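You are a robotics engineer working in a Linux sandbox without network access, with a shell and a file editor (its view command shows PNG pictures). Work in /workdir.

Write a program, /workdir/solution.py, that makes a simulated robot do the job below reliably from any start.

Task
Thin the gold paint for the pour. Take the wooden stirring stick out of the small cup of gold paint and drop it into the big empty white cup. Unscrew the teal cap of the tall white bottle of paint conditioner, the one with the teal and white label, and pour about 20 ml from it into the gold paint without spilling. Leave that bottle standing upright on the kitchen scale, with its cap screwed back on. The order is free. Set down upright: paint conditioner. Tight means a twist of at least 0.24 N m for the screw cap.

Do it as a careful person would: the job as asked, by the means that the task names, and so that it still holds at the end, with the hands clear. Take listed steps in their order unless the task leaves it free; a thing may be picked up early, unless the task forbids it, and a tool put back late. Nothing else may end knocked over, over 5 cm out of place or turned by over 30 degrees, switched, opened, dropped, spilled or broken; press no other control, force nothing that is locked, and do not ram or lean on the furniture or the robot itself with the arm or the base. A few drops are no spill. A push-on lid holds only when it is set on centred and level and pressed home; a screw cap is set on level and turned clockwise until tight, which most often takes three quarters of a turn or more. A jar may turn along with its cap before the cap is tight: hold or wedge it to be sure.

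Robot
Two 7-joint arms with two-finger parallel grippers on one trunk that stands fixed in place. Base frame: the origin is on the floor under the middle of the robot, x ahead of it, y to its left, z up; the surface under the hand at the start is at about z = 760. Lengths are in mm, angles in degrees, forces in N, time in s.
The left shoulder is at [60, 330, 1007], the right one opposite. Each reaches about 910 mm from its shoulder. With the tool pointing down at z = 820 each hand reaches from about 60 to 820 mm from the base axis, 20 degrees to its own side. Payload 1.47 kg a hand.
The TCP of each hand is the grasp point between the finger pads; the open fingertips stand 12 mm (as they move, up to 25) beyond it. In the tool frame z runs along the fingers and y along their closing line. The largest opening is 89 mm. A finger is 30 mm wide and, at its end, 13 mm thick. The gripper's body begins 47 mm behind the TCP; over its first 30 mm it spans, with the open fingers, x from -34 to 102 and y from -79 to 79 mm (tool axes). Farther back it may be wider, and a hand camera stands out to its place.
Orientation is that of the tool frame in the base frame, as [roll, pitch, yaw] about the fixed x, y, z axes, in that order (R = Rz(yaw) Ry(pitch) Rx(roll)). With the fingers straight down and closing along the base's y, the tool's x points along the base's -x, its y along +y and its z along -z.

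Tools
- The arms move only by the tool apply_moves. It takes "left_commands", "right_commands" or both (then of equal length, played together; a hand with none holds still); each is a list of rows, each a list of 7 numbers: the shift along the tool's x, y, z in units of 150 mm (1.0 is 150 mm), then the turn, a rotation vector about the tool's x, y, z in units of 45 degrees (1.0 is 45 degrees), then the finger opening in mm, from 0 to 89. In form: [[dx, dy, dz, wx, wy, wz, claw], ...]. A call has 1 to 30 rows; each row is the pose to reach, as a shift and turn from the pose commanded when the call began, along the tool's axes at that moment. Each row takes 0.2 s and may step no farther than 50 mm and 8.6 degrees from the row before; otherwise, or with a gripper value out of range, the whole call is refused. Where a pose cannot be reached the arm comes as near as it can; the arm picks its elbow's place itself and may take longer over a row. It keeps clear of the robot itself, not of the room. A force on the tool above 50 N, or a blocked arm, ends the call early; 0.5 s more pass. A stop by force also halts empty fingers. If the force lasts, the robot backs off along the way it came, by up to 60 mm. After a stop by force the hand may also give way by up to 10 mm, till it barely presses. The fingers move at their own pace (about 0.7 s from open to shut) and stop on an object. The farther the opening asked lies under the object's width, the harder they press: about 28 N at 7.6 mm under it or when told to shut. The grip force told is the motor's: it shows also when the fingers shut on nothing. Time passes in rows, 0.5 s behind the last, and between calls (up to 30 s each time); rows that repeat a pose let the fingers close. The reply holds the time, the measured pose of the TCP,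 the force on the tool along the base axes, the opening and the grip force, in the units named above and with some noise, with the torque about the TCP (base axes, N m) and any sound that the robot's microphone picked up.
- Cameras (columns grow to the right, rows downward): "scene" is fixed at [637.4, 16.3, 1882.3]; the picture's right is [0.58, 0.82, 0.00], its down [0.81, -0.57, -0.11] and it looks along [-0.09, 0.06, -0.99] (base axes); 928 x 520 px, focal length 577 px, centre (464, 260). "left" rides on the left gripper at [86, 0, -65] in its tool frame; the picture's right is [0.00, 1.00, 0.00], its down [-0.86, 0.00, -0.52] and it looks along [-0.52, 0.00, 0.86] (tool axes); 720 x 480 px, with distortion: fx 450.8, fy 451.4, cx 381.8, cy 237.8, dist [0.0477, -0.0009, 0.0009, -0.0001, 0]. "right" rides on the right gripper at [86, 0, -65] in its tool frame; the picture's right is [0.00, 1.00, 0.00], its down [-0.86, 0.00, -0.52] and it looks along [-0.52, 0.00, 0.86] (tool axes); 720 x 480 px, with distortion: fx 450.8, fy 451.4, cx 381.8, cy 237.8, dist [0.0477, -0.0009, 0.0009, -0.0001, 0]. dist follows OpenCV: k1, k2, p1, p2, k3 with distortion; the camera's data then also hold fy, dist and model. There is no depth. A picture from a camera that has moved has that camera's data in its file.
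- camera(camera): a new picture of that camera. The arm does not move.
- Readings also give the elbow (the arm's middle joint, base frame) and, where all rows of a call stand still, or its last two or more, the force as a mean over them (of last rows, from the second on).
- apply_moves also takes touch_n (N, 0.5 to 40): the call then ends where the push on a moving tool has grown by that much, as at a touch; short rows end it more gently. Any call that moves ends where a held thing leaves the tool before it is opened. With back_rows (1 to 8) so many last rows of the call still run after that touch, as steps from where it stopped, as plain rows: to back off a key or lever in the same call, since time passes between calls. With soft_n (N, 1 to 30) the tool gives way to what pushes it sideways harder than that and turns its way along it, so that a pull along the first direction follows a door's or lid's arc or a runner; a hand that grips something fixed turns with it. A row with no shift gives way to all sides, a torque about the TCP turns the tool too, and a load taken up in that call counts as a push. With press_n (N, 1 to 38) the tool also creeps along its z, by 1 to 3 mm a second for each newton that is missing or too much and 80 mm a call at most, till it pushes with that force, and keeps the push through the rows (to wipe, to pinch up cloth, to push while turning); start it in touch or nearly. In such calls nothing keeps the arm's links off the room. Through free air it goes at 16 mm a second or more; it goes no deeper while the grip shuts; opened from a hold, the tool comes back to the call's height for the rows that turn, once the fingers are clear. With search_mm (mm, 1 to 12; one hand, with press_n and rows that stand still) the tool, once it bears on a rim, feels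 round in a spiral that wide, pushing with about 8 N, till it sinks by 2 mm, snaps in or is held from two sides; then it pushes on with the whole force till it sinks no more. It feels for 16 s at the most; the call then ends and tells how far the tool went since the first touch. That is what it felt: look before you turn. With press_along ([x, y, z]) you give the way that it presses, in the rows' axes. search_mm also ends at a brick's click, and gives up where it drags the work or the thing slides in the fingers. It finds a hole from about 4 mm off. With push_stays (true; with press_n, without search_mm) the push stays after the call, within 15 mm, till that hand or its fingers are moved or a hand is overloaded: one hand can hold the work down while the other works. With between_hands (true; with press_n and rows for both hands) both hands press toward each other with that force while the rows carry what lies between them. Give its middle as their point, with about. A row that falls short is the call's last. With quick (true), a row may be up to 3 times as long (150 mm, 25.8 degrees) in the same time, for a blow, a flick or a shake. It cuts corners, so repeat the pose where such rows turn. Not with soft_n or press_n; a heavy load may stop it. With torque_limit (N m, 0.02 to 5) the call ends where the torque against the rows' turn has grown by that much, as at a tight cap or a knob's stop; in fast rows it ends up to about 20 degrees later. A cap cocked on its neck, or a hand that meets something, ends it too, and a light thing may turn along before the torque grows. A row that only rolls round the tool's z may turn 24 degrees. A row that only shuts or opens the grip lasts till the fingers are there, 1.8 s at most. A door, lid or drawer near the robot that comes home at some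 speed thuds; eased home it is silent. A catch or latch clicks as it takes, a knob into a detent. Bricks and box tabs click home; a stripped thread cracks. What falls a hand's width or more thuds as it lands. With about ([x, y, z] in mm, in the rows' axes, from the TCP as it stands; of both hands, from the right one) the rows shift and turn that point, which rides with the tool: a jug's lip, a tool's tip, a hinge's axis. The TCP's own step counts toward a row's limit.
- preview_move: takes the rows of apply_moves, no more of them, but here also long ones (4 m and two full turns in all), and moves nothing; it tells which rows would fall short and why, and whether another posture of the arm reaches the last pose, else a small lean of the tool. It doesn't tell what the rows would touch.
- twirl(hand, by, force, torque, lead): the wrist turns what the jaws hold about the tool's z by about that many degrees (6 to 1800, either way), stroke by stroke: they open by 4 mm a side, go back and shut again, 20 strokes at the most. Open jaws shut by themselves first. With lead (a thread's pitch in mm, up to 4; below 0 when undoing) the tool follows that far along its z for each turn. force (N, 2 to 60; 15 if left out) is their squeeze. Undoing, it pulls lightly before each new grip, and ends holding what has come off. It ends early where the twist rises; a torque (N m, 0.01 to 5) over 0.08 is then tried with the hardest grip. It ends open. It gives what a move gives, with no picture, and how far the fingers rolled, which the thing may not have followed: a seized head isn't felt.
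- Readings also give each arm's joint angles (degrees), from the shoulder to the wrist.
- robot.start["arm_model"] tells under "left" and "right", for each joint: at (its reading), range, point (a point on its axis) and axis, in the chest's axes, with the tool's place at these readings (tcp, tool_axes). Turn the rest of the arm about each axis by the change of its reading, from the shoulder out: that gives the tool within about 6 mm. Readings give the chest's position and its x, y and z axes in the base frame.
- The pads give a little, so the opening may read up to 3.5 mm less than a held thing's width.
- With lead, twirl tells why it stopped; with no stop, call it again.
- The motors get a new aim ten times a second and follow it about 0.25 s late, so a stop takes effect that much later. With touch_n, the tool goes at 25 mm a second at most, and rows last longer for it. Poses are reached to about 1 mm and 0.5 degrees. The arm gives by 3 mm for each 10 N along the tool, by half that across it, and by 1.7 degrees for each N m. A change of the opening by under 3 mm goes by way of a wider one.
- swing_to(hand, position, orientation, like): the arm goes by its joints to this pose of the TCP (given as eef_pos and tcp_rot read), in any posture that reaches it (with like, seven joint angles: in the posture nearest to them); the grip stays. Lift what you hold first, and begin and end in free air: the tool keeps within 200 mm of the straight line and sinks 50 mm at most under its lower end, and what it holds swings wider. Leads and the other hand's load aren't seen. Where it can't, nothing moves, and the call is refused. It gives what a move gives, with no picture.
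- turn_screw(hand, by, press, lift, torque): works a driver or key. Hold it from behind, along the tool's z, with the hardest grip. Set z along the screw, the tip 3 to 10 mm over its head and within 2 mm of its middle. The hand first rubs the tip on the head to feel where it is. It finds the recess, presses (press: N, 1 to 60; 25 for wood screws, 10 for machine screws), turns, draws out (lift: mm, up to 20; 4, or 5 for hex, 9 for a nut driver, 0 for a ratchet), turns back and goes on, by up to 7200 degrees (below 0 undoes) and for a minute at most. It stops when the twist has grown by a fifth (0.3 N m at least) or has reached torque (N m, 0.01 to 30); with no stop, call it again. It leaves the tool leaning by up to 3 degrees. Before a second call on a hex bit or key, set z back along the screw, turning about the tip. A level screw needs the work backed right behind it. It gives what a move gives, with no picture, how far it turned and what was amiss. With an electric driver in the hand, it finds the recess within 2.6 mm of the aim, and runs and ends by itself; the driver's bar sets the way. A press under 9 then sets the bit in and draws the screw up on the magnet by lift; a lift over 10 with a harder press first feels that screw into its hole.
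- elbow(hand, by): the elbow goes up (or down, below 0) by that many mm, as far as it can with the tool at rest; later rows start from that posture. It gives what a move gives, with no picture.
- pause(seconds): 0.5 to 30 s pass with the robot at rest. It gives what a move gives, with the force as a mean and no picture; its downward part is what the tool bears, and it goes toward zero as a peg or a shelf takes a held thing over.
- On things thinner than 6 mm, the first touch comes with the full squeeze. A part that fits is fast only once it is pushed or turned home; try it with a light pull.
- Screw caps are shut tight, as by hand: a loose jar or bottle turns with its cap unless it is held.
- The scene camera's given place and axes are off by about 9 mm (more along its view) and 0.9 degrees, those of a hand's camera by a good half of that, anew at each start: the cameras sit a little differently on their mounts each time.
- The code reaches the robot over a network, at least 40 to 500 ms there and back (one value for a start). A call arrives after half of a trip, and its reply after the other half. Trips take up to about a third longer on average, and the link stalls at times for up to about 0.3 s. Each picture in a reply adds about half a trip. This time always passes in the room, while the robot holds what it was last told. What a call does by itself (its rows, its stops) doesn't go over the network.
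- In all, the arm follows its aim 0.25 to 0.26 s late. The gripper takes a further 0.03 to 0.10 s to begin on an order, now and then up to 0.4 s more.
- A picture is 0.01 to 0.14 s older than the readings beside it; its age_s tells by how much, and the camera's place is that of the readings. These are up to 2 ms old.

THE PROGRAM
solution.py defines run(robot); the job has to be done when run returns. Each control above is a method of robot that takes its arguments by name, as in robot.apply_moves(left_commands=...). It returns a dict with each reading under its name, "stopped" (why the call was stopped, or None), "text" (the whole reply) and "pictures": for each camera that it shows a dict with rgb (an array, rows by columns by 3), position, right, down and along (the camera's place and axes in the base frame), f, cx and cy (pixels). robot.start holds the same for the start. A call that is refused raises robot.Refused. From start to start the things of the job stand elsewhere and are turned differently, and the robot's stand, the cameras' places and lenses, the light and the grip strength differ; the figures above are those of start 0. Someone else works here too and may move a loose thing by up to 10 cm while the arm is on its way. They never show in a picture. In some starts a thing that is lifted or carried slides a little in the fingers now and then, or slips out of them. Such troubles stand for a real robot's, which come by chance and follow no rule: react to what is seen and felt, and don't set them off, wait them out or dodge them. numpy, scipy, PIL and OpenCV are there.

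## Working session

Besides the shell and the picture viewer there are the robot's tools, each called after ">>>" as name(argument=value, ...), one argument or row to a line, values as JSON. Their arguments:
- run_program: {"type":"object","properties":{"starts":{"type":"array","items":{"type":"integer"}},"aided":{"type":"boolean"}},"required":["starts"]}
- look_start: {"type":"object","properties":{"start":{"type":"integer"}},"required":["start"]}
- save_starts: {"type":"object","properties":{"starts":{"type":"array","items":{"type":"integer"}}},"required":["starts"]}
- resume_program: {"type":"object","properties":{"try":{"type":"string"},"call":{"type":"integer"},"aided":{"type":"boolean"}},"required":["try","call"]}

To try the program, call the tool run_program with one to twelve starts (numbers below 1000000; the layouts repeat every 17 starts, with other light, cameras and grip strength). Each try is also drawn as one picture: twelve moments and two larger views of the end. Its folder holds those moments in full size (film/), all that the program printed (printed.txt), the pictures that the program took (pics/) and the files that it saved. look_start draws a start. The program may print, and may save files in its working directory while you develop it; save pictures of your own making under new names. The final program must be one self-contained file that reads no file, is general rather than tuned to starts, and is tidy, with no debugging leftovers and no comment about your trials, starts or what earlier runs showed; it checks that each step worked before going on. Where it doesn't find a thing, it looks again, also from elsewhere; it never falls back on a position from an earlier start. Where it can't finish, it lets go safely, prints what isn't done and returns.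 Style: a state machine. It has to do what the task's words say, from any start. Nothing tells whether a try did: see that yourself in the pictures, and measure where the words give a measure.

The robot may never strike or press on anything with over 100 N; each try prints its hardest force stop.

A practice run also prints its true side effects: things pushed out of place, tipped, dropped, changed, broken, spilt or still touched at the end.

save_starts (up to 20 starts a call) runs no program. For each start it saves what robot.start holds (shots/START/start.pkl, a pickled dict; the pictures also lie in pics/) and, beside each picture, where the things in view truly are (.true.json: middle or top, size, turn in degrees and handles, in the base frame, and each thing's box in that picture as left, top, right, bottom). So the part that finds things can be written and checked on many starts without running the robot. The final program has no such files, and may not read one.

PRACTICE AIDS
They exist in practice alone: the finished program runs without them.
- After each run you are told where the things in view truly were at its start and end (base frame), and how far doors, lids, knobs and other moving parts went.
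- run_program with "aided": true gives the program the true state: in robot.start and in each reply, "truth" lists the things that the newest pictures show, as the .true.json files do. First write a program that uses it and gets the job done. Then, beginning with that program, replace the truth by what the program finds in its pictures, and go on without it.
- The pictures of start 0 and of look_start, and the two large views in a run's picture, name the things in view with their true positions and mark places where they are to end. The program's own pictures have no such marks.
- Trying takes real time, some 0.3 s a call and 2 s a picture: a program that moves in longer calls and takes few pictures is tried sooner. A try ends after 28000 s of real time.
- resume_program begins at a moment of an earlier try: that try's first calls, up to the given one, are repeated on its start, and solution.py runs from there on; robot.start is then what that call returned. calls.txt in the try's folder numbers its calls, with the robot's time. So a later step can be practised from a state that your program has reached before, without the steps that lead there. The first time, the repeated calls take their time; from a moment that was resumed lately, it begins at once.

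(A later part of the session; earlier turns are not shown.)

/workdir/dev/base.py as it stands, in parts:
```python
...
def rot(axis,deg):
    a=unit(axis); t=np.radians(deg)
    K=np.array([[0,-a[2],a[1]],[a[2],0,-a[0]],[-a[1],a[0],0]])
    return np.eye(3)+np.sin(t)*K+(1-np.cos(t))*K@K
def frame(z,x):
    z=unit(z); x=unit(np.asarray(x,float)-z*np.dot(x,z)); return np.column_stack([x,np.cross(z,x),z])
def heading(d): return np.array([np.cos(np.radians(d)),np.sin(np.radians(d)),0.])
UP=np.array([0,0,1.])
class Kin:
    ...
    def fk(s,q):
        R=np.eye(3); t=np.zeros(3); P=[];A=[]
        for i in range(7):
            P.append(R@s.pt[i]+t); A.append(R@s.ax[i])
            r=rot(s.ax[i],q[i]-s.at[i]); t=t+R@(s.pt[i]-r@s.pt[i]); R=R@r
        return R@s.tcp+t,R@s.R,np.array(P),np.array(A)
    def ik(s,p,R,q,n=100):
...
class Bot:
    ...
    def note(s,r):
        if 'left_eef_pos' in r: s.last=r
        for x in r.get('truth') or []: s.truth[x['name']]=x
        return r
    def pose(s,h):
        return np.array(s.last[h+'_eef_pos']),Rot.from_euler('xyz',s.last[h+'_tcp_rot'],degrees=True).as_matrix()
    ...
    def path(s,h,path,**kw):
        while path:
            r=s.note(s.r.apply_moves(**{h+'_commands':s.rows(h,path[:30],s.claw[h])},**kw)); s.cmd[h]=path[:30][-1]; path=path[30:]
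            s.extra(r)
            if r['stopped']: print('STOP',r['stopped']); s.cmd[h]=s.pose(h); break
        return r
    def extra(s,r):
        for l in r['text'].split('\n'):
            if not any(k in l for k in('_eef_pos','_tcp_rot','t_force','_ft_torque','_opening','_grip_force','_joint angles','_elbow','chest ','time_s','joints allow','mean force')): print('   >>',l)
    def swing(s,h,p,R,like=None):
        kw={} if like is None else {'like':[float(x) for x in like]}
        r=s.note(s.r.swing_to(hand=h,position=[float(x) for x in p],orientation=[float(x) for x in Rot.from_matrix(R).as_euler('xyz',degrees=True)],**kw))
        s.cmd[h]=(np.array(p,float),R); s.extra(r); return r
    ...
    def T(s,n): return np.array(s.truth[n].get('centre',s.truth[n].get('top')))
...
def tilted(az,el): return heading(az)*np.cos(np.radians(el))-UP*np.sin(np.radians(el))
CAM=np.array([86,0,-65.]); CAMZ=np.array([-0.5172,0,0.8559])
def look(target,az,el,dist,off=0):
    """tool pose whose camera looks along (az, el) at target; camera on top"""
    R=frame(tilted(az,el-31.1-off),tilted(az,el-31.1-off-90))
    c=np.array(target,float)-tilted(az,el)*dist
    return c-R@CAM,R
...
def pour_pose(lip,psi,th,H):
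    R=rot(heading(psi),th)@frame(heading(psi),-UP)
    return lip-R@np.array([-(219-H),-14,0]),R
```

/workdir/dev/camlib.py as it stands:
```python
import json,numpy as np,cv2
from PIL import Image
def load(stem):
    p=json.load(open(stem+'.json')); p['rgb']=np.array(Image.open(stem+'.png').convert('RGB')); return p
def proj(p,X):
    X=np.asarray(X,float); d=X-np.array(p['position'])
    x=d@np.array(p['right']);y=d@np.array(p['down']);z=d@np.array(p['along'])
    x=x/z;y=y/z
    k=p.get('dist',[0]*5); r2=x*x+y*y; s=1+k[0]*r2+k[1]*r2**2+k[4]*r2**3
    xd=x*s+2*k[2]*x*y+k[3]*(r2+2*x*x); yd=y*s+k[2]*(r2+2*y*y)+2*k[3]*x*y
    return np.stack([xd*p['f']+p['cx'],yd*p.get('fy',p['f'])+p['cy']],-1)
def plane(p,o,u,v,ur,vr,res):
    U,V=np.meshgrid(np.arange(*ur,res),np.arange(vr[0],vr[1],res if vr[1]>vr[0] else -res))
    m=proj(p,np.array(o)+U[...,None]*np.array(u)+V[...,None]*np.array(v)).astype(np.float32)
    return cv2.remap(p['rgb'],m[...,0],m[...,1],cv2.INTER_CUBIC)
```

View /tmp/a.png

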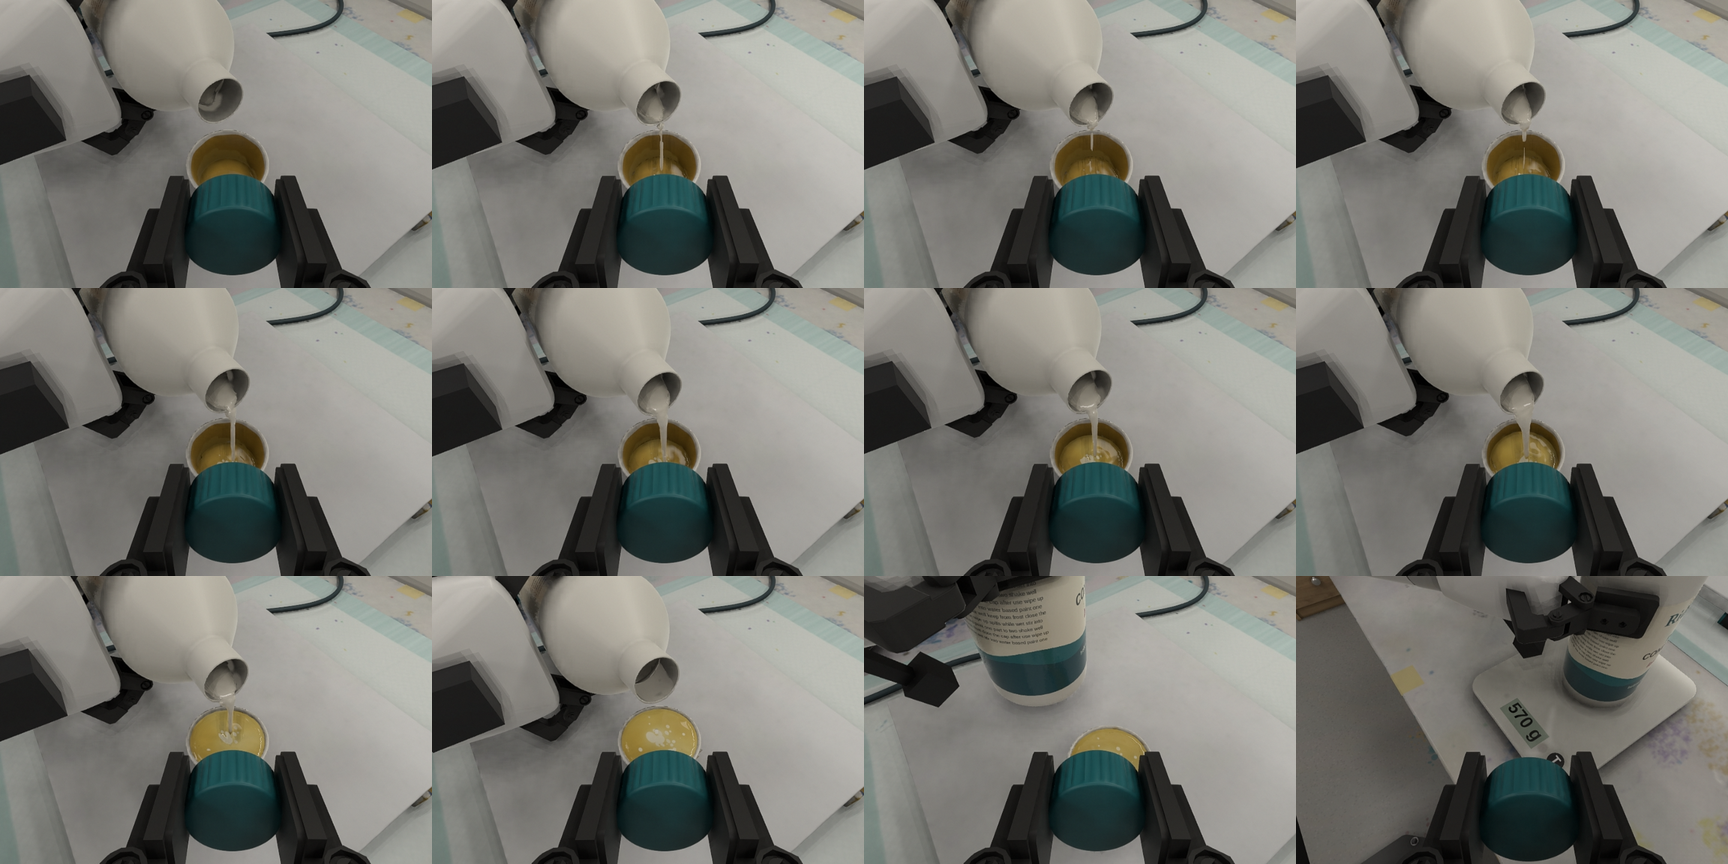

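```bash
cd /workdir/dev; cat > t2.py <<'E'
exec(open('base.py').read())
import pickle
np.set_printoptions(precision=0,suppress=True,linewidth=200)
s=pickle.load(open('../shots/0/start.pkl','rb'))
K=Kin(s,'left')
rng=np.random.default_rng(0)
K.lo=K.lo-[0,0,0,0,200,0,200];K.hi=K.hi+[0,0,0,0,200,0,200]
def family(p,R,q):
    out=[]
    for d in (-1,1):
        x=q.copy()
        for k in range(60):
            a,B,P,A=K.fk(x); J=np.vstack([np.cross(A,a-P).T/300,A.T]); n=np.linalg.svd(J)[2][-1]
            if k==0: n*=d*np.sign(n[2])
            else: n*=np.sign(n@pn)
            pn=n; x=K.ik(p,R,x+n*5)
            if x is None: break
            out.append(x)
    return out
for G in ([874,-18],[874,82],[774,32],[824,-18]):
  for psi in (-35,-25,-15,-5,5):
    lip=np.r_[G,895]+heading(psi+90)*5
    p,R=pour_pose(lip,psi,83,122)
    q=K.ik(p,R,[-10,60,20,70,170,40,-100])
    if q is None: print(G,psi,None); continue
    F=[x for x in family(p,R,q) if K.fk(x)[2][5,2]>900 and K.fk(x)[2][3,2]>1000 and abs(x[4])<175]
    if not F: print(G,psi,'none in limits',q); continue
    x=max(F,key=lambda x:K.fk(x)[2][3,2]); y=min(F,key=lambda x:abs(x[4]))
    print(G,psi,len(F),'high',x,K.fk(x)[2][3],K.fk(x)[2][5],'min5',y,K.fk(y)[2][3])
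E
python3 t2.py
cat > t3.py <<'E'
import pickle,numpy as np
from scipy.spatial.transform import Rotation as Rot
np.set_printoptions(precision=3,suppress=True,linewidth=200)
for i in range(0,17,3):
    s=pickle.load(open(f'../shots/{i}/start.pkl','rb'))
    for h in('left','right'):
        R=Rot.from_euler('xyz',s[h+'_tcp_rot'],degrees=True).as_matrix(); p=s['pictures'][h]
        print(i,h,R.T@(p['position']-s[h+'_eef_pos']),R.T@p['right'],R.T@p['along'],p['f'],p['cx'],p['cy'],s[h+'_opening'],p['rgb'].shape, s[h+'_joint angles'])
E
python3 t3.py
```

```text
[874, -18] -35 None
[874, -18] -25 15 high [ 22.  79. -17.  33. 164.  25. -51.] [ 342.  236. 1014.] [677. 143. 962.] min5 [ 12.  82.  17.  27. 145.  18. -66.] [ 348.  255. 1001.]
[874, -18] -15 11 high [   1.   73.   32.   50.  174.   28. -108.] [ 352.  296. 1053.] [671. 177. 966.] min5 [ -10.   87.   68.   48.  163.   24. -136.] [ 358.  334. 1003.]
[874, -18] -5 1 high [ -16.   88.   72.   64.  173.   43. -151.] [ 356.  363. 1001.] [643. 176. 926.] min5 [ -16.   88.   72.   64.  173.   43. -151.] [ 356.  363. 1001.]
[874, -18] 5 none in limits [   7.   63.   25.   69.  209.   52. -125.]
[874, 82] -35 27 high [ 11.  78. -17.  37. 139.  41. -31.] [ 354.  286. 1017.] [697. 259. 944.] min5 [ -5.  84.  45.  33.  87.  24. -40.] [ 357.  319. 1001.]
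[874, 82] -25 36 high [ 11.  67.  -6.  54. 151.  36. -53.] [ 346.  282. 1073.] [678. 245. 963.] min5 [-17.  89.  79.  43. 104.   7. -88.] [ 356.  364. 1002.]
[874, 82] -15 27 high [  9.  61.  -1.  64. 170.  35. -74.] [ 338.  285. 1104.] [659. 234. 972.] min5 [ -25.   88.   74.   56.  153.   19. -134.] [ 347.  407. 1003.]
[874, 82] -5 7 high [ -24.   74.   57.   73.  174.   40. -132.] [ 342.  408. 1059.] [642. 263. 947.] min5 [ -30.   88.   75.   72.  168.   38. -150.] [ 339.  434. 1002.]
[874, 82] 5 1 high [ -30.   87.   73.   81.  175.   56. -154.] [ 338.  435. 1009.] [613. 234. 922.] min5 [ -30.   87.   73.   81.  175.   56. -154.] [ 338.  435. 1009.]
[774, 32] -35 44 high [ 12.  51.  -3.  83. 147.  50. -58.] [ 316.  278. 1149.] [612. 232. 966.] min5 [ -32.   89.   82.   71.  121.    8. -110.] [ 337.  439. 1004.]
[774, 32] -25 39 high [ 12.  47.  -0.  90. 163.  48. -71.] [ 304.  277. 1169.] [587. 216. 972.] min5 [ -33.   76.   66.   84.  151.   28. -123.] [ 328.  449. 1059.]
[774, 32] -15 18 high [ -11.   49.   31.   96.  174.   49. -102.] [ 310.  351. 1167.] [569. 219. 969.] min5 [ -40.   87.   76.   93.  164.   40. -151.] [ 317.  480. 1007.]
[774, 32] -5 4 high [ -37.   77.   69.  102.  174.   59. -146.] [ 320.  467. 1053.] [543. 224. 931.] min5 [ -40.   87.   75.  102.  170.   58. -155.] [ 317.  481. 1010.]
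[774, 32] 5 none in limits [  -2.   44.   29.  105.  205.   66. -115.]
[824, -18] -35 38 high [ 16.  65.  -4.  58. 147.  39. -52.] [ 337.  252. 1082.] [658. 176. 962.] min5 [-12.  89.  80.  48.  98.   7. -83.] [ 357.  341. 1004.]
[824, -18] -25 32 high [ 17.  59.  -2.  67. 165.  38. -70.] [ 327.  250. 1112.] [637. 164. 971.] min5 [ -19.   88.   76.   58.  149.   17. -131.] [ 354.  378. 1002.]
[824, -18] -15 11 high [ -11.   65.   43.   75.  175.   40. -117.] [ 343.  349. 1096.] [623. 187. 960.] min5 [ -24.   87.   73.   73.  166.   35. -146.] [ 348.  405. 1009.]
[824, -18] -5 2 high [ -25.   85.   73.   83.  174.   53. -152.] [ 347.  410. 1014.] [593. 177. 924.] min5 [ -26.   88.   75.   83.  172.   53. -155.] [ 346.  413. 1003.]
[824, -18] 5 none in limits [   4.   54.   27.   86.  208.   61. -122.]
0 left [ 85.8   0.2 -64.5] [0.001 1.    0.001] [-0.517 -0.     0.856] 450.8 381.8 237.8 88.4 (480, 720, 3) [73.2, -42.5, -28.9, 118.0, -19.4, 100.2, -132.5]
0 right [ 87.1   0.  -65.8] [0.001 1.    0.001] [-0.517 -0.     0.856] 450.8 381.8 237.8 89.0 (480, 720, 3) [44.5, -14.0, -6.4, 106.3, -1.6, 87.7, -141.7]
3 left [ 86.1  -0.6 -64.5] [-0.002  1.    -0.   ] [-0.517 -0.001  0.856] 450.8 381.8 237.8 88.8 (480, 720, 3) [74.8, -35.2, -30.9, 115.5, -17.3, 95.3, -133.0]
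3 right [ 86.1   0.6 -65.5] [-0.001  1.    -0.001] [-0.517  0.     0.856] 450.8 381.8 237.8 88.7 (480, 720, 3) [70.9, -20.9, -28.2, 94.4, -10.0, 104.0, -138.2]
6 left [ 86.1   0.  -64.7] [ 0.001  1.    -0.002] [-0.517  0.002  0.856] 450.8 381.8 237.8 88.9 (480, 720, 3) [87.2, -31.1, -47.8, 107.8, -22.5, 93.9, -137.8]
6 right [ 86.5   0.6 -65.6] [ 0.001  1.    -0.002] [-0.517  0.002  0.856] 450.8 381.8 237.8 89.2 (480, 720, 3) [68.8, -29.6, -27.5, 113.9, -13.2, 92.7, -136.2]
9 left [ 85.9   0.1 -64.4] [ 0.  1. -0.] [-0.516  0.001  0.857] 450.8 381.8 237.8 88.7 (480, 720, 3) [70.7, -46.5, -37.0, 120.8, -26.2, 98.3, -140.9]
9 right [ 87.2   0.4 -65.6] [-0.  1. -0.] [-0.515  0.     0.857] 450.8 381.8 237.8 89.0 (480, 720, 3) [46.6, -13.4, -8.7, 98.8, -2.0, 94.5, -141.9]
12 left [ 86.7   0.1 -64.4] [-0.  1. -0.] [-0.518  0.     0.856] 450.8 381.8 237.8 88.7 (480, 720, 3) [58.8, -34.1, -21.0, 110.8, -11.8, 101.3, -141.2]
12 right [ 85.9  -0.3 -65.3] [-0.  1. -0.] [-0.517  0.     0.856] 450.8 381.8 237.8 89.1 (480, 720, 3) [48.3, -13.8, -9.8, 102.1, -2.3, 91.5, -141.3]
15 left [ 86.   -0.1 -64.3] [-0.  1. -0.] [-0.517  0.     0.856] 450.8 381.8 237.8 88.9 (480, 720, 3) [68.0, -32.8, -26.6, 112.9, -14.2, 96.9, -136.6]
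15 right [ 86.9   0.5 -65.7] [ 0.  1. -0.] [-0.517  0.     0.856] 450.8 381.8 237.8 88.8 (480, 720, 3) [53.4, -18.4, -15.3, 105.9, -4.8, 91.9, -141.3]
```

```bash
cd /workdir/dev; python3 - <<'E'
from camlib import *
rows=[]
for i in (0,2,3,6,8,11):
    r=[]
    for h in('left','right'):
        im=load(f'../shots/{i}/pics/000_{h}')['rgb']
        r.append(im[300:480,:])
    rows.append(np.hstack(r))
Image.fromarray(np.vstack(rows)).save('/tmp/a.png')
E
```

```text
(no output)
```

View /tmp/a.png

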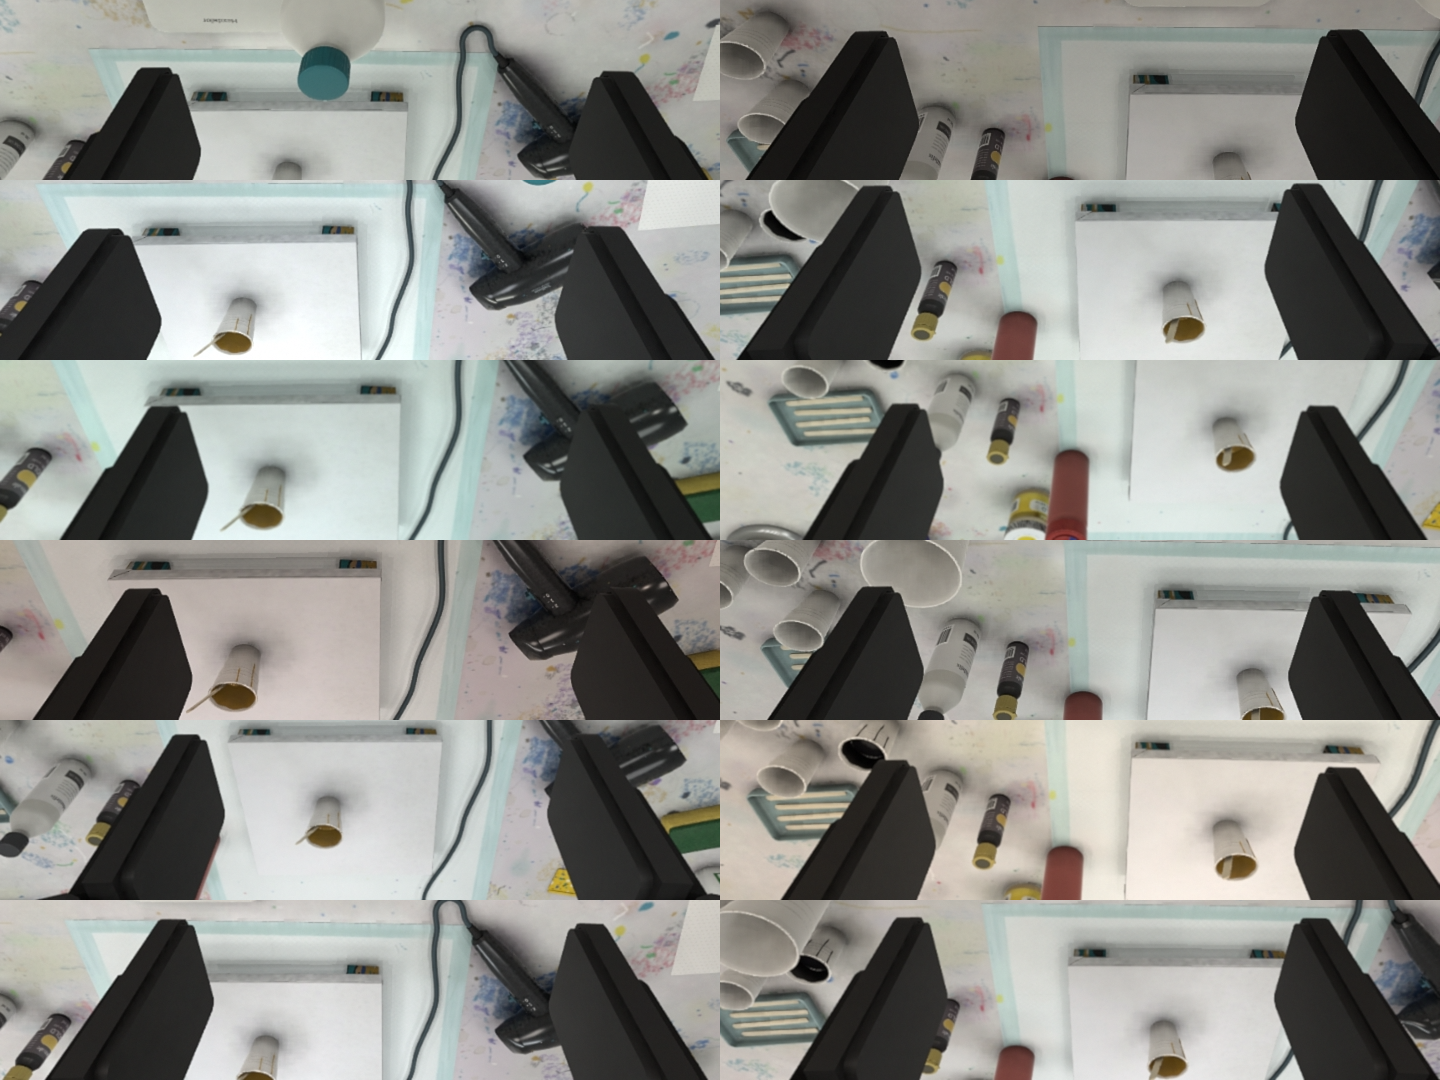

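```bash
cd /workdir/dev; python3 - <<'E'
from camlib import *
ims=[]
for f,c in [('006_start0/pics/082',(380,250)),('006_start0/pics/093',(380,250)),('007_start0/pics/095',(380,265)),('007_start0/pics/097',(380,265)),('007_start0/pics/102',(380,265)),('007_start0/pics/106',(380,265)),('007_start0/pics/108',(380,265)),('007_start0/pics/110',(380,265)),('007_start0/pics/112',(380,265)),('004_start0/pics/005',(385,245)),('004_start0/pics/010',(385,190)),('004_start0/pics/018',(380,255))]:
    im=load(f'../runs/{f}_right')['rgb']
    ims.append(cv2.resize(im[c[1]-65:c[1]+55,c[0]-80:c[0]+80],None,fx=2.5,fy=2.5,interpolation=cv2.INTER_CUBIC))
W=np.vstack([np.hstack(ims[k:k+4]) for k in (0,4,8)])
Image.fromarray(np.clip(W*1.35,0,255).astype(np.uint8)).save('/tmp/a.png')
E
```

```text
(no output)
```

View /tmp/a.png

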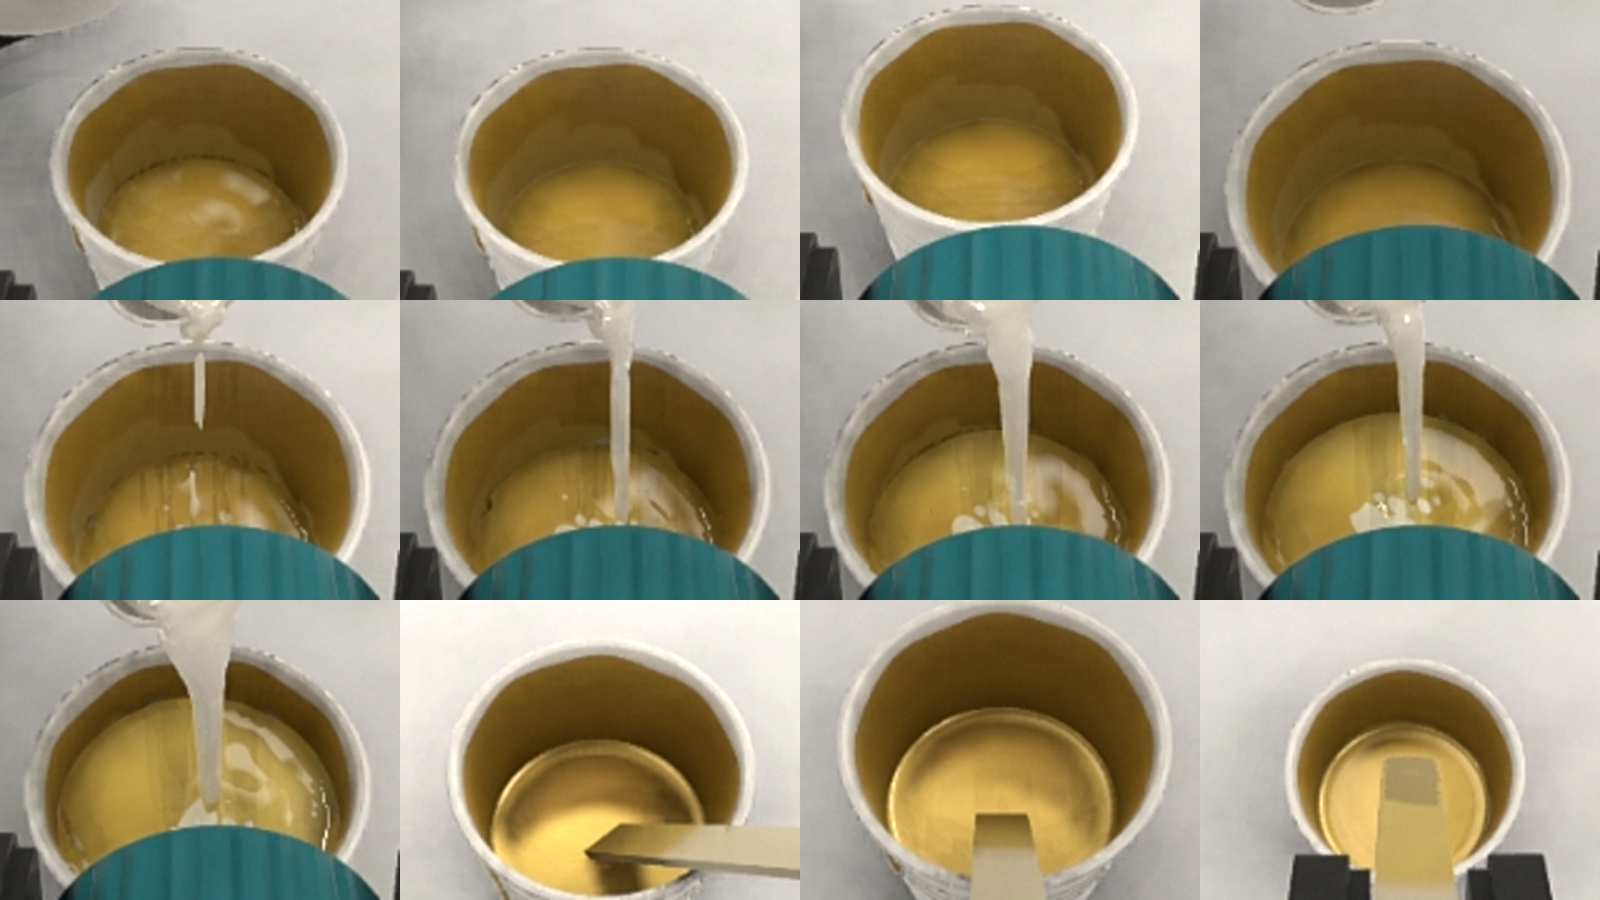

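```bash
cd /workdir/dev; cat > e6.py <<'E'
import pickle,json
SH={'left':np.array([60,330,1007.]),'right':np.array([60,-330,1007.])}
def bearing(v): return np.degrees(np.arctan2(v[1],v[0]))
def down(a): return frame(-UP,heading(a))
def pitched(az,el): return frame(tilted(az,el),tilted(az,el-90))
class B2(Bot):
    n=0
    def go(s,h,p1=None,R1=None,step=35,turn=7,claw=None,hold=0,**kw):
        s.cmd[h]=p,R=s.pose(h)
        p1=p if p1 is None else np.array(p1,float); R1=R if R1 is None else R1
        if claw is not None: s.claw[h]=claw
        c=np.cross(R[:,2],R1[:,2]); ang=np.degrees(np.arctan2(np.linalg.norm(c),R[:,2]@R1[:,2])); c=c if ang>1e-3 else UP
        M=(rot(c,ang)@R).T@R1; tw=bearing(M[:,0])
        def mk(tw):
            n=int(max(1,np.ceil(np.linalg.norm(p1-p)/step),np.ceil(np.hypot(ang,tw)/turn)))
            return [(p+(p1-p)*k/n,rot(c,ang*k/n)@R@rot(UP,tw*k/n)) for k in range(1,n+1)]
        if abs(tw)>60:
            j=s.q(h)[6]; tw=min((tw,tw-360*np.sign(tw)),key=lambda t:abs(j+t))
        t0=time.time(); r=s.path(h,mk(tw)+[(p1,R1)]*hold,**kw); return r
    def snap(s,c,tag):
        t0=time.time(); r=s.r.camera(camera=c); s.note(r); p=dict(r['pictures'][c]); s.n+=1
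        p['truth']=dict(s.truth); p['last']={k:v for k,v in s.last.items() if k not in('pictures','truth','text','arm_model')}
        pickle.dump(p,open(f'{s.n:02d}_{tag}.pkl','wb')); return p
    def show(s,tag,h):
        print('%4.0f'%(time.time()-s.t0),end=' '); Bot.show(s,tag,h)
def run(robot):
    b=B2(robot); b.t0=time.time(); print('wall',time.strftime('%X'))
    for c in('scene','left','right'): pickle.dump(dict(robot.start['pictures'][c],truth=dict(b.truth)),open(f'00_start_{c}.pkl','wb'))
    for h,P,views in(('right',(520,-260,760),((180,0),(115,0),(50,25))),('left',(540,330,760),((180,0),(110,0),(170,-25)))):
        for a,lean in views:
            R=rot(heading(a+90),-lean)@down(a)
            ax=R@CAMZ; c=np.array(P)+ax*420/ax[2]
            b.go(h,c-R@CAM,R,step=45,turn=8); b.show('cal',h); b.snap(h,'cal_'+h)
    b.snap('scene','scene')
    G=b.T('gold paint cup'); az=bearing(G-SH['right'])
    for d in(-20,25):
        p,R=look(G+[0,0,35],az+d,68,220); b.go('right',p,R); b.show('look','right'); b.snap('right','gold')
    st=b.truth['gold stirring stick']; ax=tilted(st['yaw'],-st['tilt']); top=np.array(st['centre'])+ax*57
    z=tilted(st['yaw']+180,36); R=frame(z,UP); g=top-ax*20-z*20
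    b.go('right',g-z*45,R,claw=40); b.snap('right','prestick')
    b.go('right',g,step=10,touch_n=3); b.show('at','right')
    b.go('right',claw=0); b.show('grip','right')
    b.go('right',g+ax*40,step=8);b.go('right',g+ax*60+UP*70,step=12); b.show('lift','right'); b.snap('right','held')
    held=R.T@(top-ax*57-g); C=b.T('big cup')
    R=pitched(bearing(C-SH['right']),70); p=np.r_[C[:2],878+90+57]-R@held
    b.go('right',p,R,step=30); b.show('over','right'); b.snap('right','big'); C=b.T('big cup'); p=np.r_[C[:2],878+90+57]-R@held
    b.go('right',p); b.go('right',p-UP*165,step=15,touch_n=3); b.show('in','right')
    b.go('right',claw=30); b.go('right',p-UP*20,claw=89); b.snap('right','dropped')
    S=b.T('kitchen scale pan'); D=S+[-100,0,0]
    def read_pose(D,hgt=280): return D+heading(-75)*(hgt*0.52-86)+UP*(hgt-65),down(-75)
    p,R=read_pose(D,350); b.go('right',p,R); b.show('scale','right'); b.snap('right','scale'); S=b.T('kitchen scale pan')
    b.go('right',p+[0,-120,30])
    B=b.T('paint conditioner bottle'); H=128
    psi=float(np.clip(bearing(B-SH['left'])-65,-95,-50)); u=heading(psi); R=frame(u,-UP)
    g=np.r_[B[:2],760+H]; p=g-u*140
    q=b.kin['left'].ik(p+[0,0,250],R,[0,0,-30,140,90,100,10]); print(psi,q)
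    b.swing('left',p+[0,0,250],R,q); b.show('sw','left'); b.snap('scene','scene')
    b.go('left',p,R); b.show('pre','left'); b.snap('left','side140')
    B=b.T('paint conditioner bottle'); g=np.r_[B[:2],760+H]
    b.go('left',g-u*70,R); b.show('70','left'); b.snap('left','side70')
    b.go('left',g-u*28,R,step=12); b.show('28','left'); b.snap('left','side28')
    b.go('left',g-u*14,R,step=4); b.show('14','left')
    b.go('left',g,R,step=4,touch_n=4); b.show('in','left')
    b.go('left',claw=0); b.show('grip','left')
    b.go('left',g+[0,0,45],R,step=12); b.show('lift','left')
    s=S+[0,0,H]; R=frame(heading(bearing(S-SH['left'])-22),-UP)
    b.go('left',s+[0,0,27],R,step=25,turn=5); b.show('over','left')
    b.go('left',s+[0,0,8],R,step=8); b.go('left',s+[0,0,-8],R,step=2,touch_n=6); b.show('down','left')
    p,Rr=read_pose(D); b.go('right',p+UP*70,Rr,claw=50); b.go('right',p,Rr); b.show('read','right'); b.snap('right','digits')
    for k in range(4):
        b.go('left',b.pose('left')[0]-UP*0.6); b.snap('right','digits')
    b.go('left',claw=89); b.show('open','left'); b.snap('right','digits')
    b.go('left',claw=0); b.show('grip','left')
    c=b.T('screw cap')+[0,0,12]
    b.go('right',p+UP*70,Rr); b.go('right',c+UP*55,Rr); b.snap('right','cap55'); c=b.T('screw cap')+[0,0,12]
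    b.go('right',c+UP*20,Rr,step=12); b.snap('right','cap20')
    b.go('right',c,Rr,step=5,touch_n=5); b.show('cap','right')
    r=b.note(robot.twirl(hand='right',by=-900,force=30,lead=-4,torque=1.0)); b.extra(r); b.show('tw','right'); b.snap('right','off'); print(b.truth['screw cap'])
    b.claw['right']=0
    b.go('right',b.pose('right')[0]+UP*45,step=10); b.go('right',c+UP*55,Rr); b.show('up','right'); b.snap('right','mouth'); print(b.truth['screw cap'])
    b.go('left',claw=89); b.go('right',p+UP*70,Rr); b.go('right',p,Rr); b.snap('right','digits'); b.go('left',claw=0)
    Ra=down(40)
    b.go('right',p+UP*70,Rr); b.go('right',c+UP*55,Ra); b.snap('right','mouth')
    e=b.T('paint conditioner bottle')-b.T('screw cap'); print(e); e[2]=0
    m=b.pose('right')[0]*[1,1,0]+e+UP*c[2]
    b.go('right',m+UP*22,Ra,step=10); b.snap('right','mouth')
    b.go('right',m-UP*2,Ra,step=2,touch_n=3); b.show('seat','right'); b.snap('right','seated'); print(b.truth['screw cap'])
    for k in range(3):
        r=b.note(robot.twirl(hand='right',by=720,force=30,lead=4,torque=0.4)); b.extra(r); b.show('tw','right'); b.snap('right','on'); print(b.truth['screw cap'])
        if r['stopped']: break
    b.claw['right']=55; b.go('right',b.pose('right')[0]+UP*55); b.snap('right','cap55')
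    b.go('left',claw=89); pl,R=b.pose('left'); b.go('left',pl-R[:,2]*20,step=4); b.go('left',pl-R[:,2]*90); b.show('end','left'); b.snap('scene','scene')
    print('wall',time.strftime('%X'))
E
cat base.py e6.py > ../solution.py
```

```text
(no output)
```

>>> run_program(
  starts=[3,11,14],
  aided=true,
)

```text
start 3: the program ran to its end; ended at 176 s after 101 calls; force stops 0; side effects: conditioner/cap is still touched; picture: runs/008_start3/film.png
truly, at the start (base frame, mm): gold stirring stick middle [760.0, 22.0, 852.0], turned -145.0 degrees; big cup middle [501.0, -423.0, 819.0], turned -117.0 degrees; paint conditioner bottle middle [412.0, 171.0, 869.0], turned 154.0 degrees; gold paint cup middle [774.0, 32.0, 829.0], turned -90.0 degrees; kitchen scale pan top [438.0, -30.0, 778.0], turned -90.0 degrees; screw cap middle [412.0, 171.0, 973.0], turned 154.0 degrees; kitchen scale middle [420.0, -30.0, 769.0], turned -90.0 degrees; kitchen scale tare button middle [334.0, -85.0, 779.0], slid to -0.0 (shut 0.0, open 2.0)
truly, at the end (base frame, mm): gold stirring stick middle [520.0, -426.0, 818.0], turned -7.0 degrees; big cup middle [501.0, -423.0, 819.0], turned -117.0 degrees; paint conditioner bottle middle [439.0, -31.0, 887.0], turned 178.0 degrees; gold paint cup middle [773.0, 33.0, 829.0], turned -87.0 degrees; kitchen scale middle [420.0, -30.0, 769.0], turned -90.0 degrees; kitchen scale tare button middle [334.0, -85.0, 779.0], slid to -0.0 (shut 0.0, open 2.0); screw cap middle [94.0, -34.0, 749.0], turned 107.0 degrees; canvas middle [800.0, 50.0, 791.0], turned -90.0 degrees
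truly, parts that move: kitchen scale tare button slides from 0 (shut) to 2 (open) mm: -0 at the start, -0 to -0 on the way, -0 at the end; gold paint flip lid turns from 0 (shut) to 150 (open) degrees: -0 at the start, -0 to -0 on the way, -0 at the end; hair dryer switch slides from 0 (shut) to 20 (open) mm: -0 at the start, -0 to -0 on the way, -0 at the end
T [0.0, 0.0, 0.01] op 34.7 27.6 q [-66 -41  77  99  40  92  83]
{'name': 'screw cap', 'centre': [733.0, -364.0, 893.0], 'size': [28.0, 28.0, 18.0], 'yaw': -162.0, 'tilt': 0, 'foot_top_z': [884.0, 902.0]}
[-294.  333.   -6.]
   >> right hand out of reach, approached as far as the arm can: row 20 (row 20: the arm would meet the other arm; short by 10.0 mm and 0.0 degrees)
   >> right hand out of reach, approached as far as the arm can: row 1 (row 1: the arm would meet the other arm; short by 10.0 mm and 0.0 degrees)
   >> right hand out of reach, approached as far as the arm can: row 2 (row 2: the arm would meet the other arm; short by 4.0 mm and 0.0 degrees)
   >> right hand out of reach, approached as far as the arm can: row 2 (row 2: the arm would meet the other arm; short by 4.0 mm and 0.0 degrees)
   >> right hand out of reach, approached as far as the arm can: row 2 (row 2: the arm would meet the other arm; short by 4.0 mm and 0.0 degrees)
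   >> right hand out of reach, approached as far as the arm can: row 2 (row 2: the arm would meet the other arm; short by 4.0 mm and 0.0 degrees)
   >> right hand out of reach, approached as far as the arm can: row 2 (row 2: the arm would meet the other arm; short by 4.0 mm and 0.0 degrees)
 696 seat t 167.5 [314.7, 110.3, 1044.7] err [ 169.6 -191.7   43.7] [-0.06  0.08 -0.  ] F [1.0, -0.3, 0.3] None T [-0.03, 0.04, -0.02] op 34.7 27.8 q [-53 -20 101  96  20  80   6]
{'name': 'screw cap', 'centre': [733.0, -364.0, 893.0], 'size': [28.0, 28.0, 18.0], 'yaw': -162.0, 'tilt': 0, 'foot_top_z': [884.0, 902.0]}
   >> fingers rolled: 0.0
   >> strokes: 0
   >> stopped: the wrist has no room to roll
 709 tw t 170.0 [314.7, 110.3, 1044.7] err [ 169.6 -191.7   43.7] [-0.06  0.08 -0.  ] F [0.6, -0.8, 0.5] [-0.05, -0.08, 0.1] T [-0.02, 0.0, 0.02] op 34.7 27.7 q [-53 -20 101  96  20  80   6]
{'name': 'screw cap', 'centre': [733.0, -364.0, 893.0], 'size': [28.0, 28.0, 18.0], 'yaw': -162.0, 'tilt': 0, 'foot_top_z': [884.0, 902.0]}
   >> right hand out of reach, approached as far as the arm can: row 1 (row 1: the arm would meet the other arm; short by 27.0 mm and 0.0 degrees)
   >> the left forearm leant on something, up to 6 N
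   >> heard: thud
   >> the left forearm leant on something, up to 6 N
   >> the left forearm leant on something, up to 6 N
 730 end t 176.0 [400.5, 53.2, 904.4] err [-0.13  0.97 -0.35] [ 0.   -0.01  0.1 ] F [-0.3, -0.4, -0.4] None T [0.01, 0.01, 0.02] op 88.9 0.0 q [ 23   5  -8 162 129  82  11]
wall 11:44:17

start 11: the program ran to its end; ended at 161 s after 95 calls; force stops 1, the hardest at 55 N; side effects: conditioner/cap is still touched; picture: runs/008_start11/film.png
truly, at the start (base frame, mm): gold stirring stick middle [860.0, -28.0, 852.0], turned -145.0 degrees; big cup middle [628.0, -464.0, 819.0], turned -109.0 degrees; paint conditioner bottle middle [415.0, 273.0, 869.0], turned 79.0 degrees; gold paint cup middle [874.0, -18.0, 829.0], turned -90.0 degrees; kitchen scale pan top [538.0, -80.0, 778.0], turned -90.0 degrees; screw cap middle [415.0, 273.0, 973.0], turned 79.0 degrees; kitchen scale tare button middle [434.0, -135.0, 779.0], slid to -0.0 (shut 0.0, open 2.0); kitchen scale middle [520.0, -80.0, 769.0], turned -90.0 degrees
truly, at the end (base frame, mm): gold stirring stick middle [647.0, -469.0, 818.0], turned -12.0 degrees; big cup middle [628.0, -464.0, 819.0], turned -109.0 degrees; paint conditioner bottle middle [531.0, -70.0, 891.0], turned 95.0 degrees; gold paint cup middle [874.0, -18.0, 829.0], turned -90.0 degrees; screw cap middle [521.0, -60.0, 994.0], turned 95.0 degrees; kitchen scale middle [520.0, -80.0, 769.0], turned -90.0 degrees; gold paint flip lid middle [873.0, -340.0, 858.0], turned to -0.0 degrees (shut 0.0, open 150.0); canvas middle [900.0, 0.0, 791.0], turned -90.0 degrees; screw cap middle [833.0, -414.0, 893.0], turned -162.0 degrees
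truly, parts that move: kitchen scale tare button slides from 0 (shut) to 2 (open) mm: -0 at the start, -0 to -0 on the way, -0 at the end; gold paint flip lid turns from 0 (shut) to 150 (open) degrees: -0 at the start, -0 to -0 on the way, -0 at the end; hair dryer switch slides from 0 (shut) to 20 (open) mm: -0 at the start, -0 to -0 on the way, -0 at the end
t by 4.0 mm and 0.0 degrees)
   >> right hand out of reach, approached as far as the arm can: row 1 (row 1: the arm is stretched; short by 26.0 mm and 0.0 degrees)
 261 up t 123.5 [746.0, -354.3, 982.4] err [-87.   59.7  22.4] [-0.14 -0.24  0.  ] F [-0.5, 0.4, 0.0] None T [0.02, 0.0, 0.0] op 0.0 20.3 q [ -7  60  21  25 -18  97  77]
{'name': 'screw cap', 'centre': [833.0, -414.0, 893.0], 'size': [28.0, 28.0, 18.0], 'yaw': -162.0, 'tilt': 0, 'foot_top_z': [884.0, 902.0]}
   >> right hand out of reach, approached as far as the arm can: row 14 (row 14: the arm is stretched; short by 24.0 mm and 6.0 degrees)
[-295.  334.   -6.]
   >> stops so far: 1, the hardest at 55 N
   >> stopped in row 7 (right hand): the force on the tool passed its limit at 55 N (the readings are from after the stop); the commanded pose is now the measured one
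STOP stopped in row 7 (right hand): the force on the tool passed its limit at 55 N (the readings are from after the stop); the commanded pose is now the measured one
   >> stops so far: 1, the hardest at 55 N
   >> stopped in row 3 (right hand): the force on the tool changed by as much as was asked; the commanded pose now lies on the row's line, as far along as the tool got
STOP stopped in row 3 (right hand): the force on the tool changed by as much as was asked; the commanded pose now lies on the row's line, as far along as the tool got
 337 seat t 150.0 [539.2, -117.5, 953.9] err [0. 0. 0.] [0. 0. 0.] F [0.3, -0.4, 0.2] None T [-0.01, 0.01, 0.01] op 0.0 0.1 q [-16  13  42 107  -8  62   0]
{'name': 'screw cap', 'centre': [833.0, -414.0, 893.0], 'size': [28.0, 28.0, 18.0], 'yaw': -162.0, 'tilt': 0, 'foot_top_z': [884.0, 902.0]}
   >> stops so far: 1, the hardest at 55 N
   >> fingers rolled: 0.0
   >> strokes: 0
   >> stopped: the jaws are shut, and hold nothing
 346 tw t 153.0 [539.3, -117.4, 953.9] err [0.1 0.1 0. ] [-0.09 -0.05  0.1 ] F [-0.2, 0.4, 0.8] [0.07, -0.81, 0.31] T [0.01, 0.03, -0.03] op 0.0 0.0 q [-16  13  42 107  -8  62   0]
{'name': 'screw cap', 'centre': [833.0, -414.0, 893.0], 'size': [28.0, 28.0, 18.0], 'yaw': -162.0, 'tilt': 0, 'foot_top_z': [884.0, 902.0]}
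   >> stops so far: 1, the hardest at 55 N
   >> stops so far: 1, the hardest at 55 N
   >> stops so far: 1, the hardest at 55 N
   >> stops so far: 1, the hardest at 55 N
 368 end t 160.3 [485.0, 13.1, 904.5] err [-0.52  0.24  1.59] [ 0.01 -0.    0.1 ] F [-0.4, -0.1, -0.5] None T [-0.01, -0.02, 0.02] op 88.7 0.0 q [ 25  18  -6 145 136  83  11]
wall 11:38:14

start 14: the program ran to its end; ended at 190 s after 96 calls; force stops 0; side effects: none; picture: runs/008_start14/film.png
truly, at the start (base frame, mm): gold stirring stick middle [860.0, 72.0, 852.0], turned -145.0 degrees; big cup middle [590.0, -133.0, 819.0], turned -103.0 degrees; paint conditioner bottle middle [443.0, 420.0, 869.0], turned -79.0 degrees; gold paint cup middle [874.0, 82.0, 829.0], turned -90.0 degrees; kitchen scale pan top [538.0, 20.0, 778.0], turned -90.0 degrees; screw cap middle [443.0, 420.0, 973.0], turned -79.0 degrees
truly, at the end (base frame, mm): gold stirring stick middle [590.0, -133.0, 821.0], turned 19.0 degrees; big cup middle [590.0, -133.0, 819.0], turned -103.0 degrees; paint conditioner bottle middle [537.0, 19.0, 887.0], turned -82.0 degrees; gold paint cup middle [874.0, 82.0, 829.0], turned -90.0 degrees; screw cap middle [537.0, 19.0, 991.0], turned -143.0 degrees; kitchen scale middle [520.0, 20.0, 769.0], turned -90.0 degrees; kitchen scale tare button middle [434.0, -35.0, 779.0], slid to -0.0 (shut 0.0, open 2.0); canvas middle [900.0, 100.0, 791.0], turned -90.0 degrees
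truly, parts that move: kitchen scale tare button slides from 0 (shut) to 2 (open) mm: -0 at the start, -0 to -0 on the way, -0 at the end; gold paint flip lid turns from 0 (shut) to 150 (open) degrees: -0 at the start, -0 to -0 on the way, -0 at the end; hair dryer switch slides from 0 (shut) to 20 (open) mm: -0 at the start, -0 to -0 on the way, -0 at the end
905.9] err [-0.1  0.1  0.2] [ 0.02 -0.02 -0.  ] F [0.2, 0.2, 0.0] [-0.16, -0.17, -0.59] T [-0.03, 0.0, 0.0] op 88.9 0.0 q [ 29  19  -9 140 144  74  15]
 191 grip t 89.4 [537.2, 19.2, 905.6] err [-0.1  0.  -0.3] [ 0. -0. -0.] F [0.8, 0.8, 0.6] [-0.27, 0.02, -0.12] T [0.02, 0.04, 0.04] op 85.2 27.7 q [ 29  19  -9 140 144  74  15]
 213 cap t 96.9 [537.7, 20.4, 1002.8] err [ 0.7  1.4 -0.2] [ 0.1   0.03 -0.2 ] F [-0.1, 0.0, -0.2] None T [0.01, -0.03, 0.02] op 49.7 0.0 q [  0  32  51  79 -25  80 126]
   >> fingers rolled: -480.0
   >> strokes: 3
   >> stopped: it has come off its thread and is still held
 285 tw t 121.8 [537.6, 18.8, 1013.3] err [ 0.6 -0.2 10.3] [  0.13   0.07 -60.1 ] F [0.3, 0.4, 0.8] None T [-0.01, 0.0, -0.04] op 35.4 27.3 q [ -10   46   77   76  -45   90 -164]
{'name': 'screw cap', 'centre': [538.0, 19.0, 1002.0], 'size': [35.0, 35.0, 18.0], 'yaw': 38.0, 'tilt': 0, 'foot_top_z': [993.0, 1011.0]}
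 325 up t 133.3 [537.3, 19.1, 1059.0] err [0.3 0.1 1. ] [0.07 0.12 0.3 ] F [-1.1, -0.7, -0.6] None T [-0.02, -0.02, 0.02] op 35.4 27.8 q [ 18  26  26  70 -11  87 117]
{'name': 'screw cap', 'centre': [538.0, 19.0, 1049.0], 'size': [35.0, 35.0, 18.0], 'yaw': 98.0, 'tilt': 0, 'foot_top_z': [1039.0, 1058.0]}
[   0.    1. -161.]
   >> stopped in row 13 (right hand): the force on the tool changed by as much as was asked; the commanded pose now lies on the row's line, as far along as the tool got
STOP stopped in row 13 (right hand): the force on the tool changed by as much as was asked; the commanded pose now lies on the row's line, as far along as the tool got
 369 seat t 148.2 [537.3, 19.3, 1006.4] err [0. 0. 0.] [0. 0. 0.] F [0.1, -0.7, -0.3] None T [0.0, 0.0, 0.02] op 35.4 27.6 q [  8  28  38  79 -17  79   7]
{'name': 'screw cap', 'centre': [537.0, 19.0, 995.0], 'size': [35.0, 35.0, 18.0], 'yaw': -147.0, 'tilt': 0, 'foot_top_z': [986.0, 1004.0]}
   >> fingers rolled: 350.0
   >> strokes: 5
   >> stopped: the twist at the wrist rose to the torque asked for
 482 tw t 184.8 [537.0, 18.8, 1003.6] err [-0.3 -0.5 -2.8] [-0.31  0.27 -9.1 ] F [-0.3, 0.0, -0.2] [-0.39, -0.03, 0.16] T [0.0, 0.0, -0.02] op 52.1 0.1 q [ 17  25  25  80 -11  78  12]
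{'name': 'screw cap', 'centre': [537.0, 19.0, 991.0], 'size': [35.0, 35.0, 18.0], 'yaw': -143.0, 'tilt': 0, 'foot_top_z': [982.0, 1000.0]}
 498 end t 189.9 [483.9, 92.8, 905.7] err [-2.27 -0.19 -0.4 ] [ 0.01 -0.01 -0.  ] F [-0.5, -0.3, 0.3] None T [0.03, 0.0, 0.02] op 88.9 0.1 q [ 23  10 -13 154 134  80  14]
wall 11:40:24
```

```bash
cd /workdir/runs; ls; grep -h wall 0{08,09,10}*/printed.txt
```

```text
002_start0
003_start0
004_start0
005_start0
006_start0
007_start0
008_start11
008_start14
008_start3
wall 11:32:04
wall 11:38:14
wall 11:32:04
wall 11:40:24
wall 11:32:04
wall 11:44:17grep: 009*/printed.txt: No such file or directory
grep: 010*/printed.txt: No such file or directory
```

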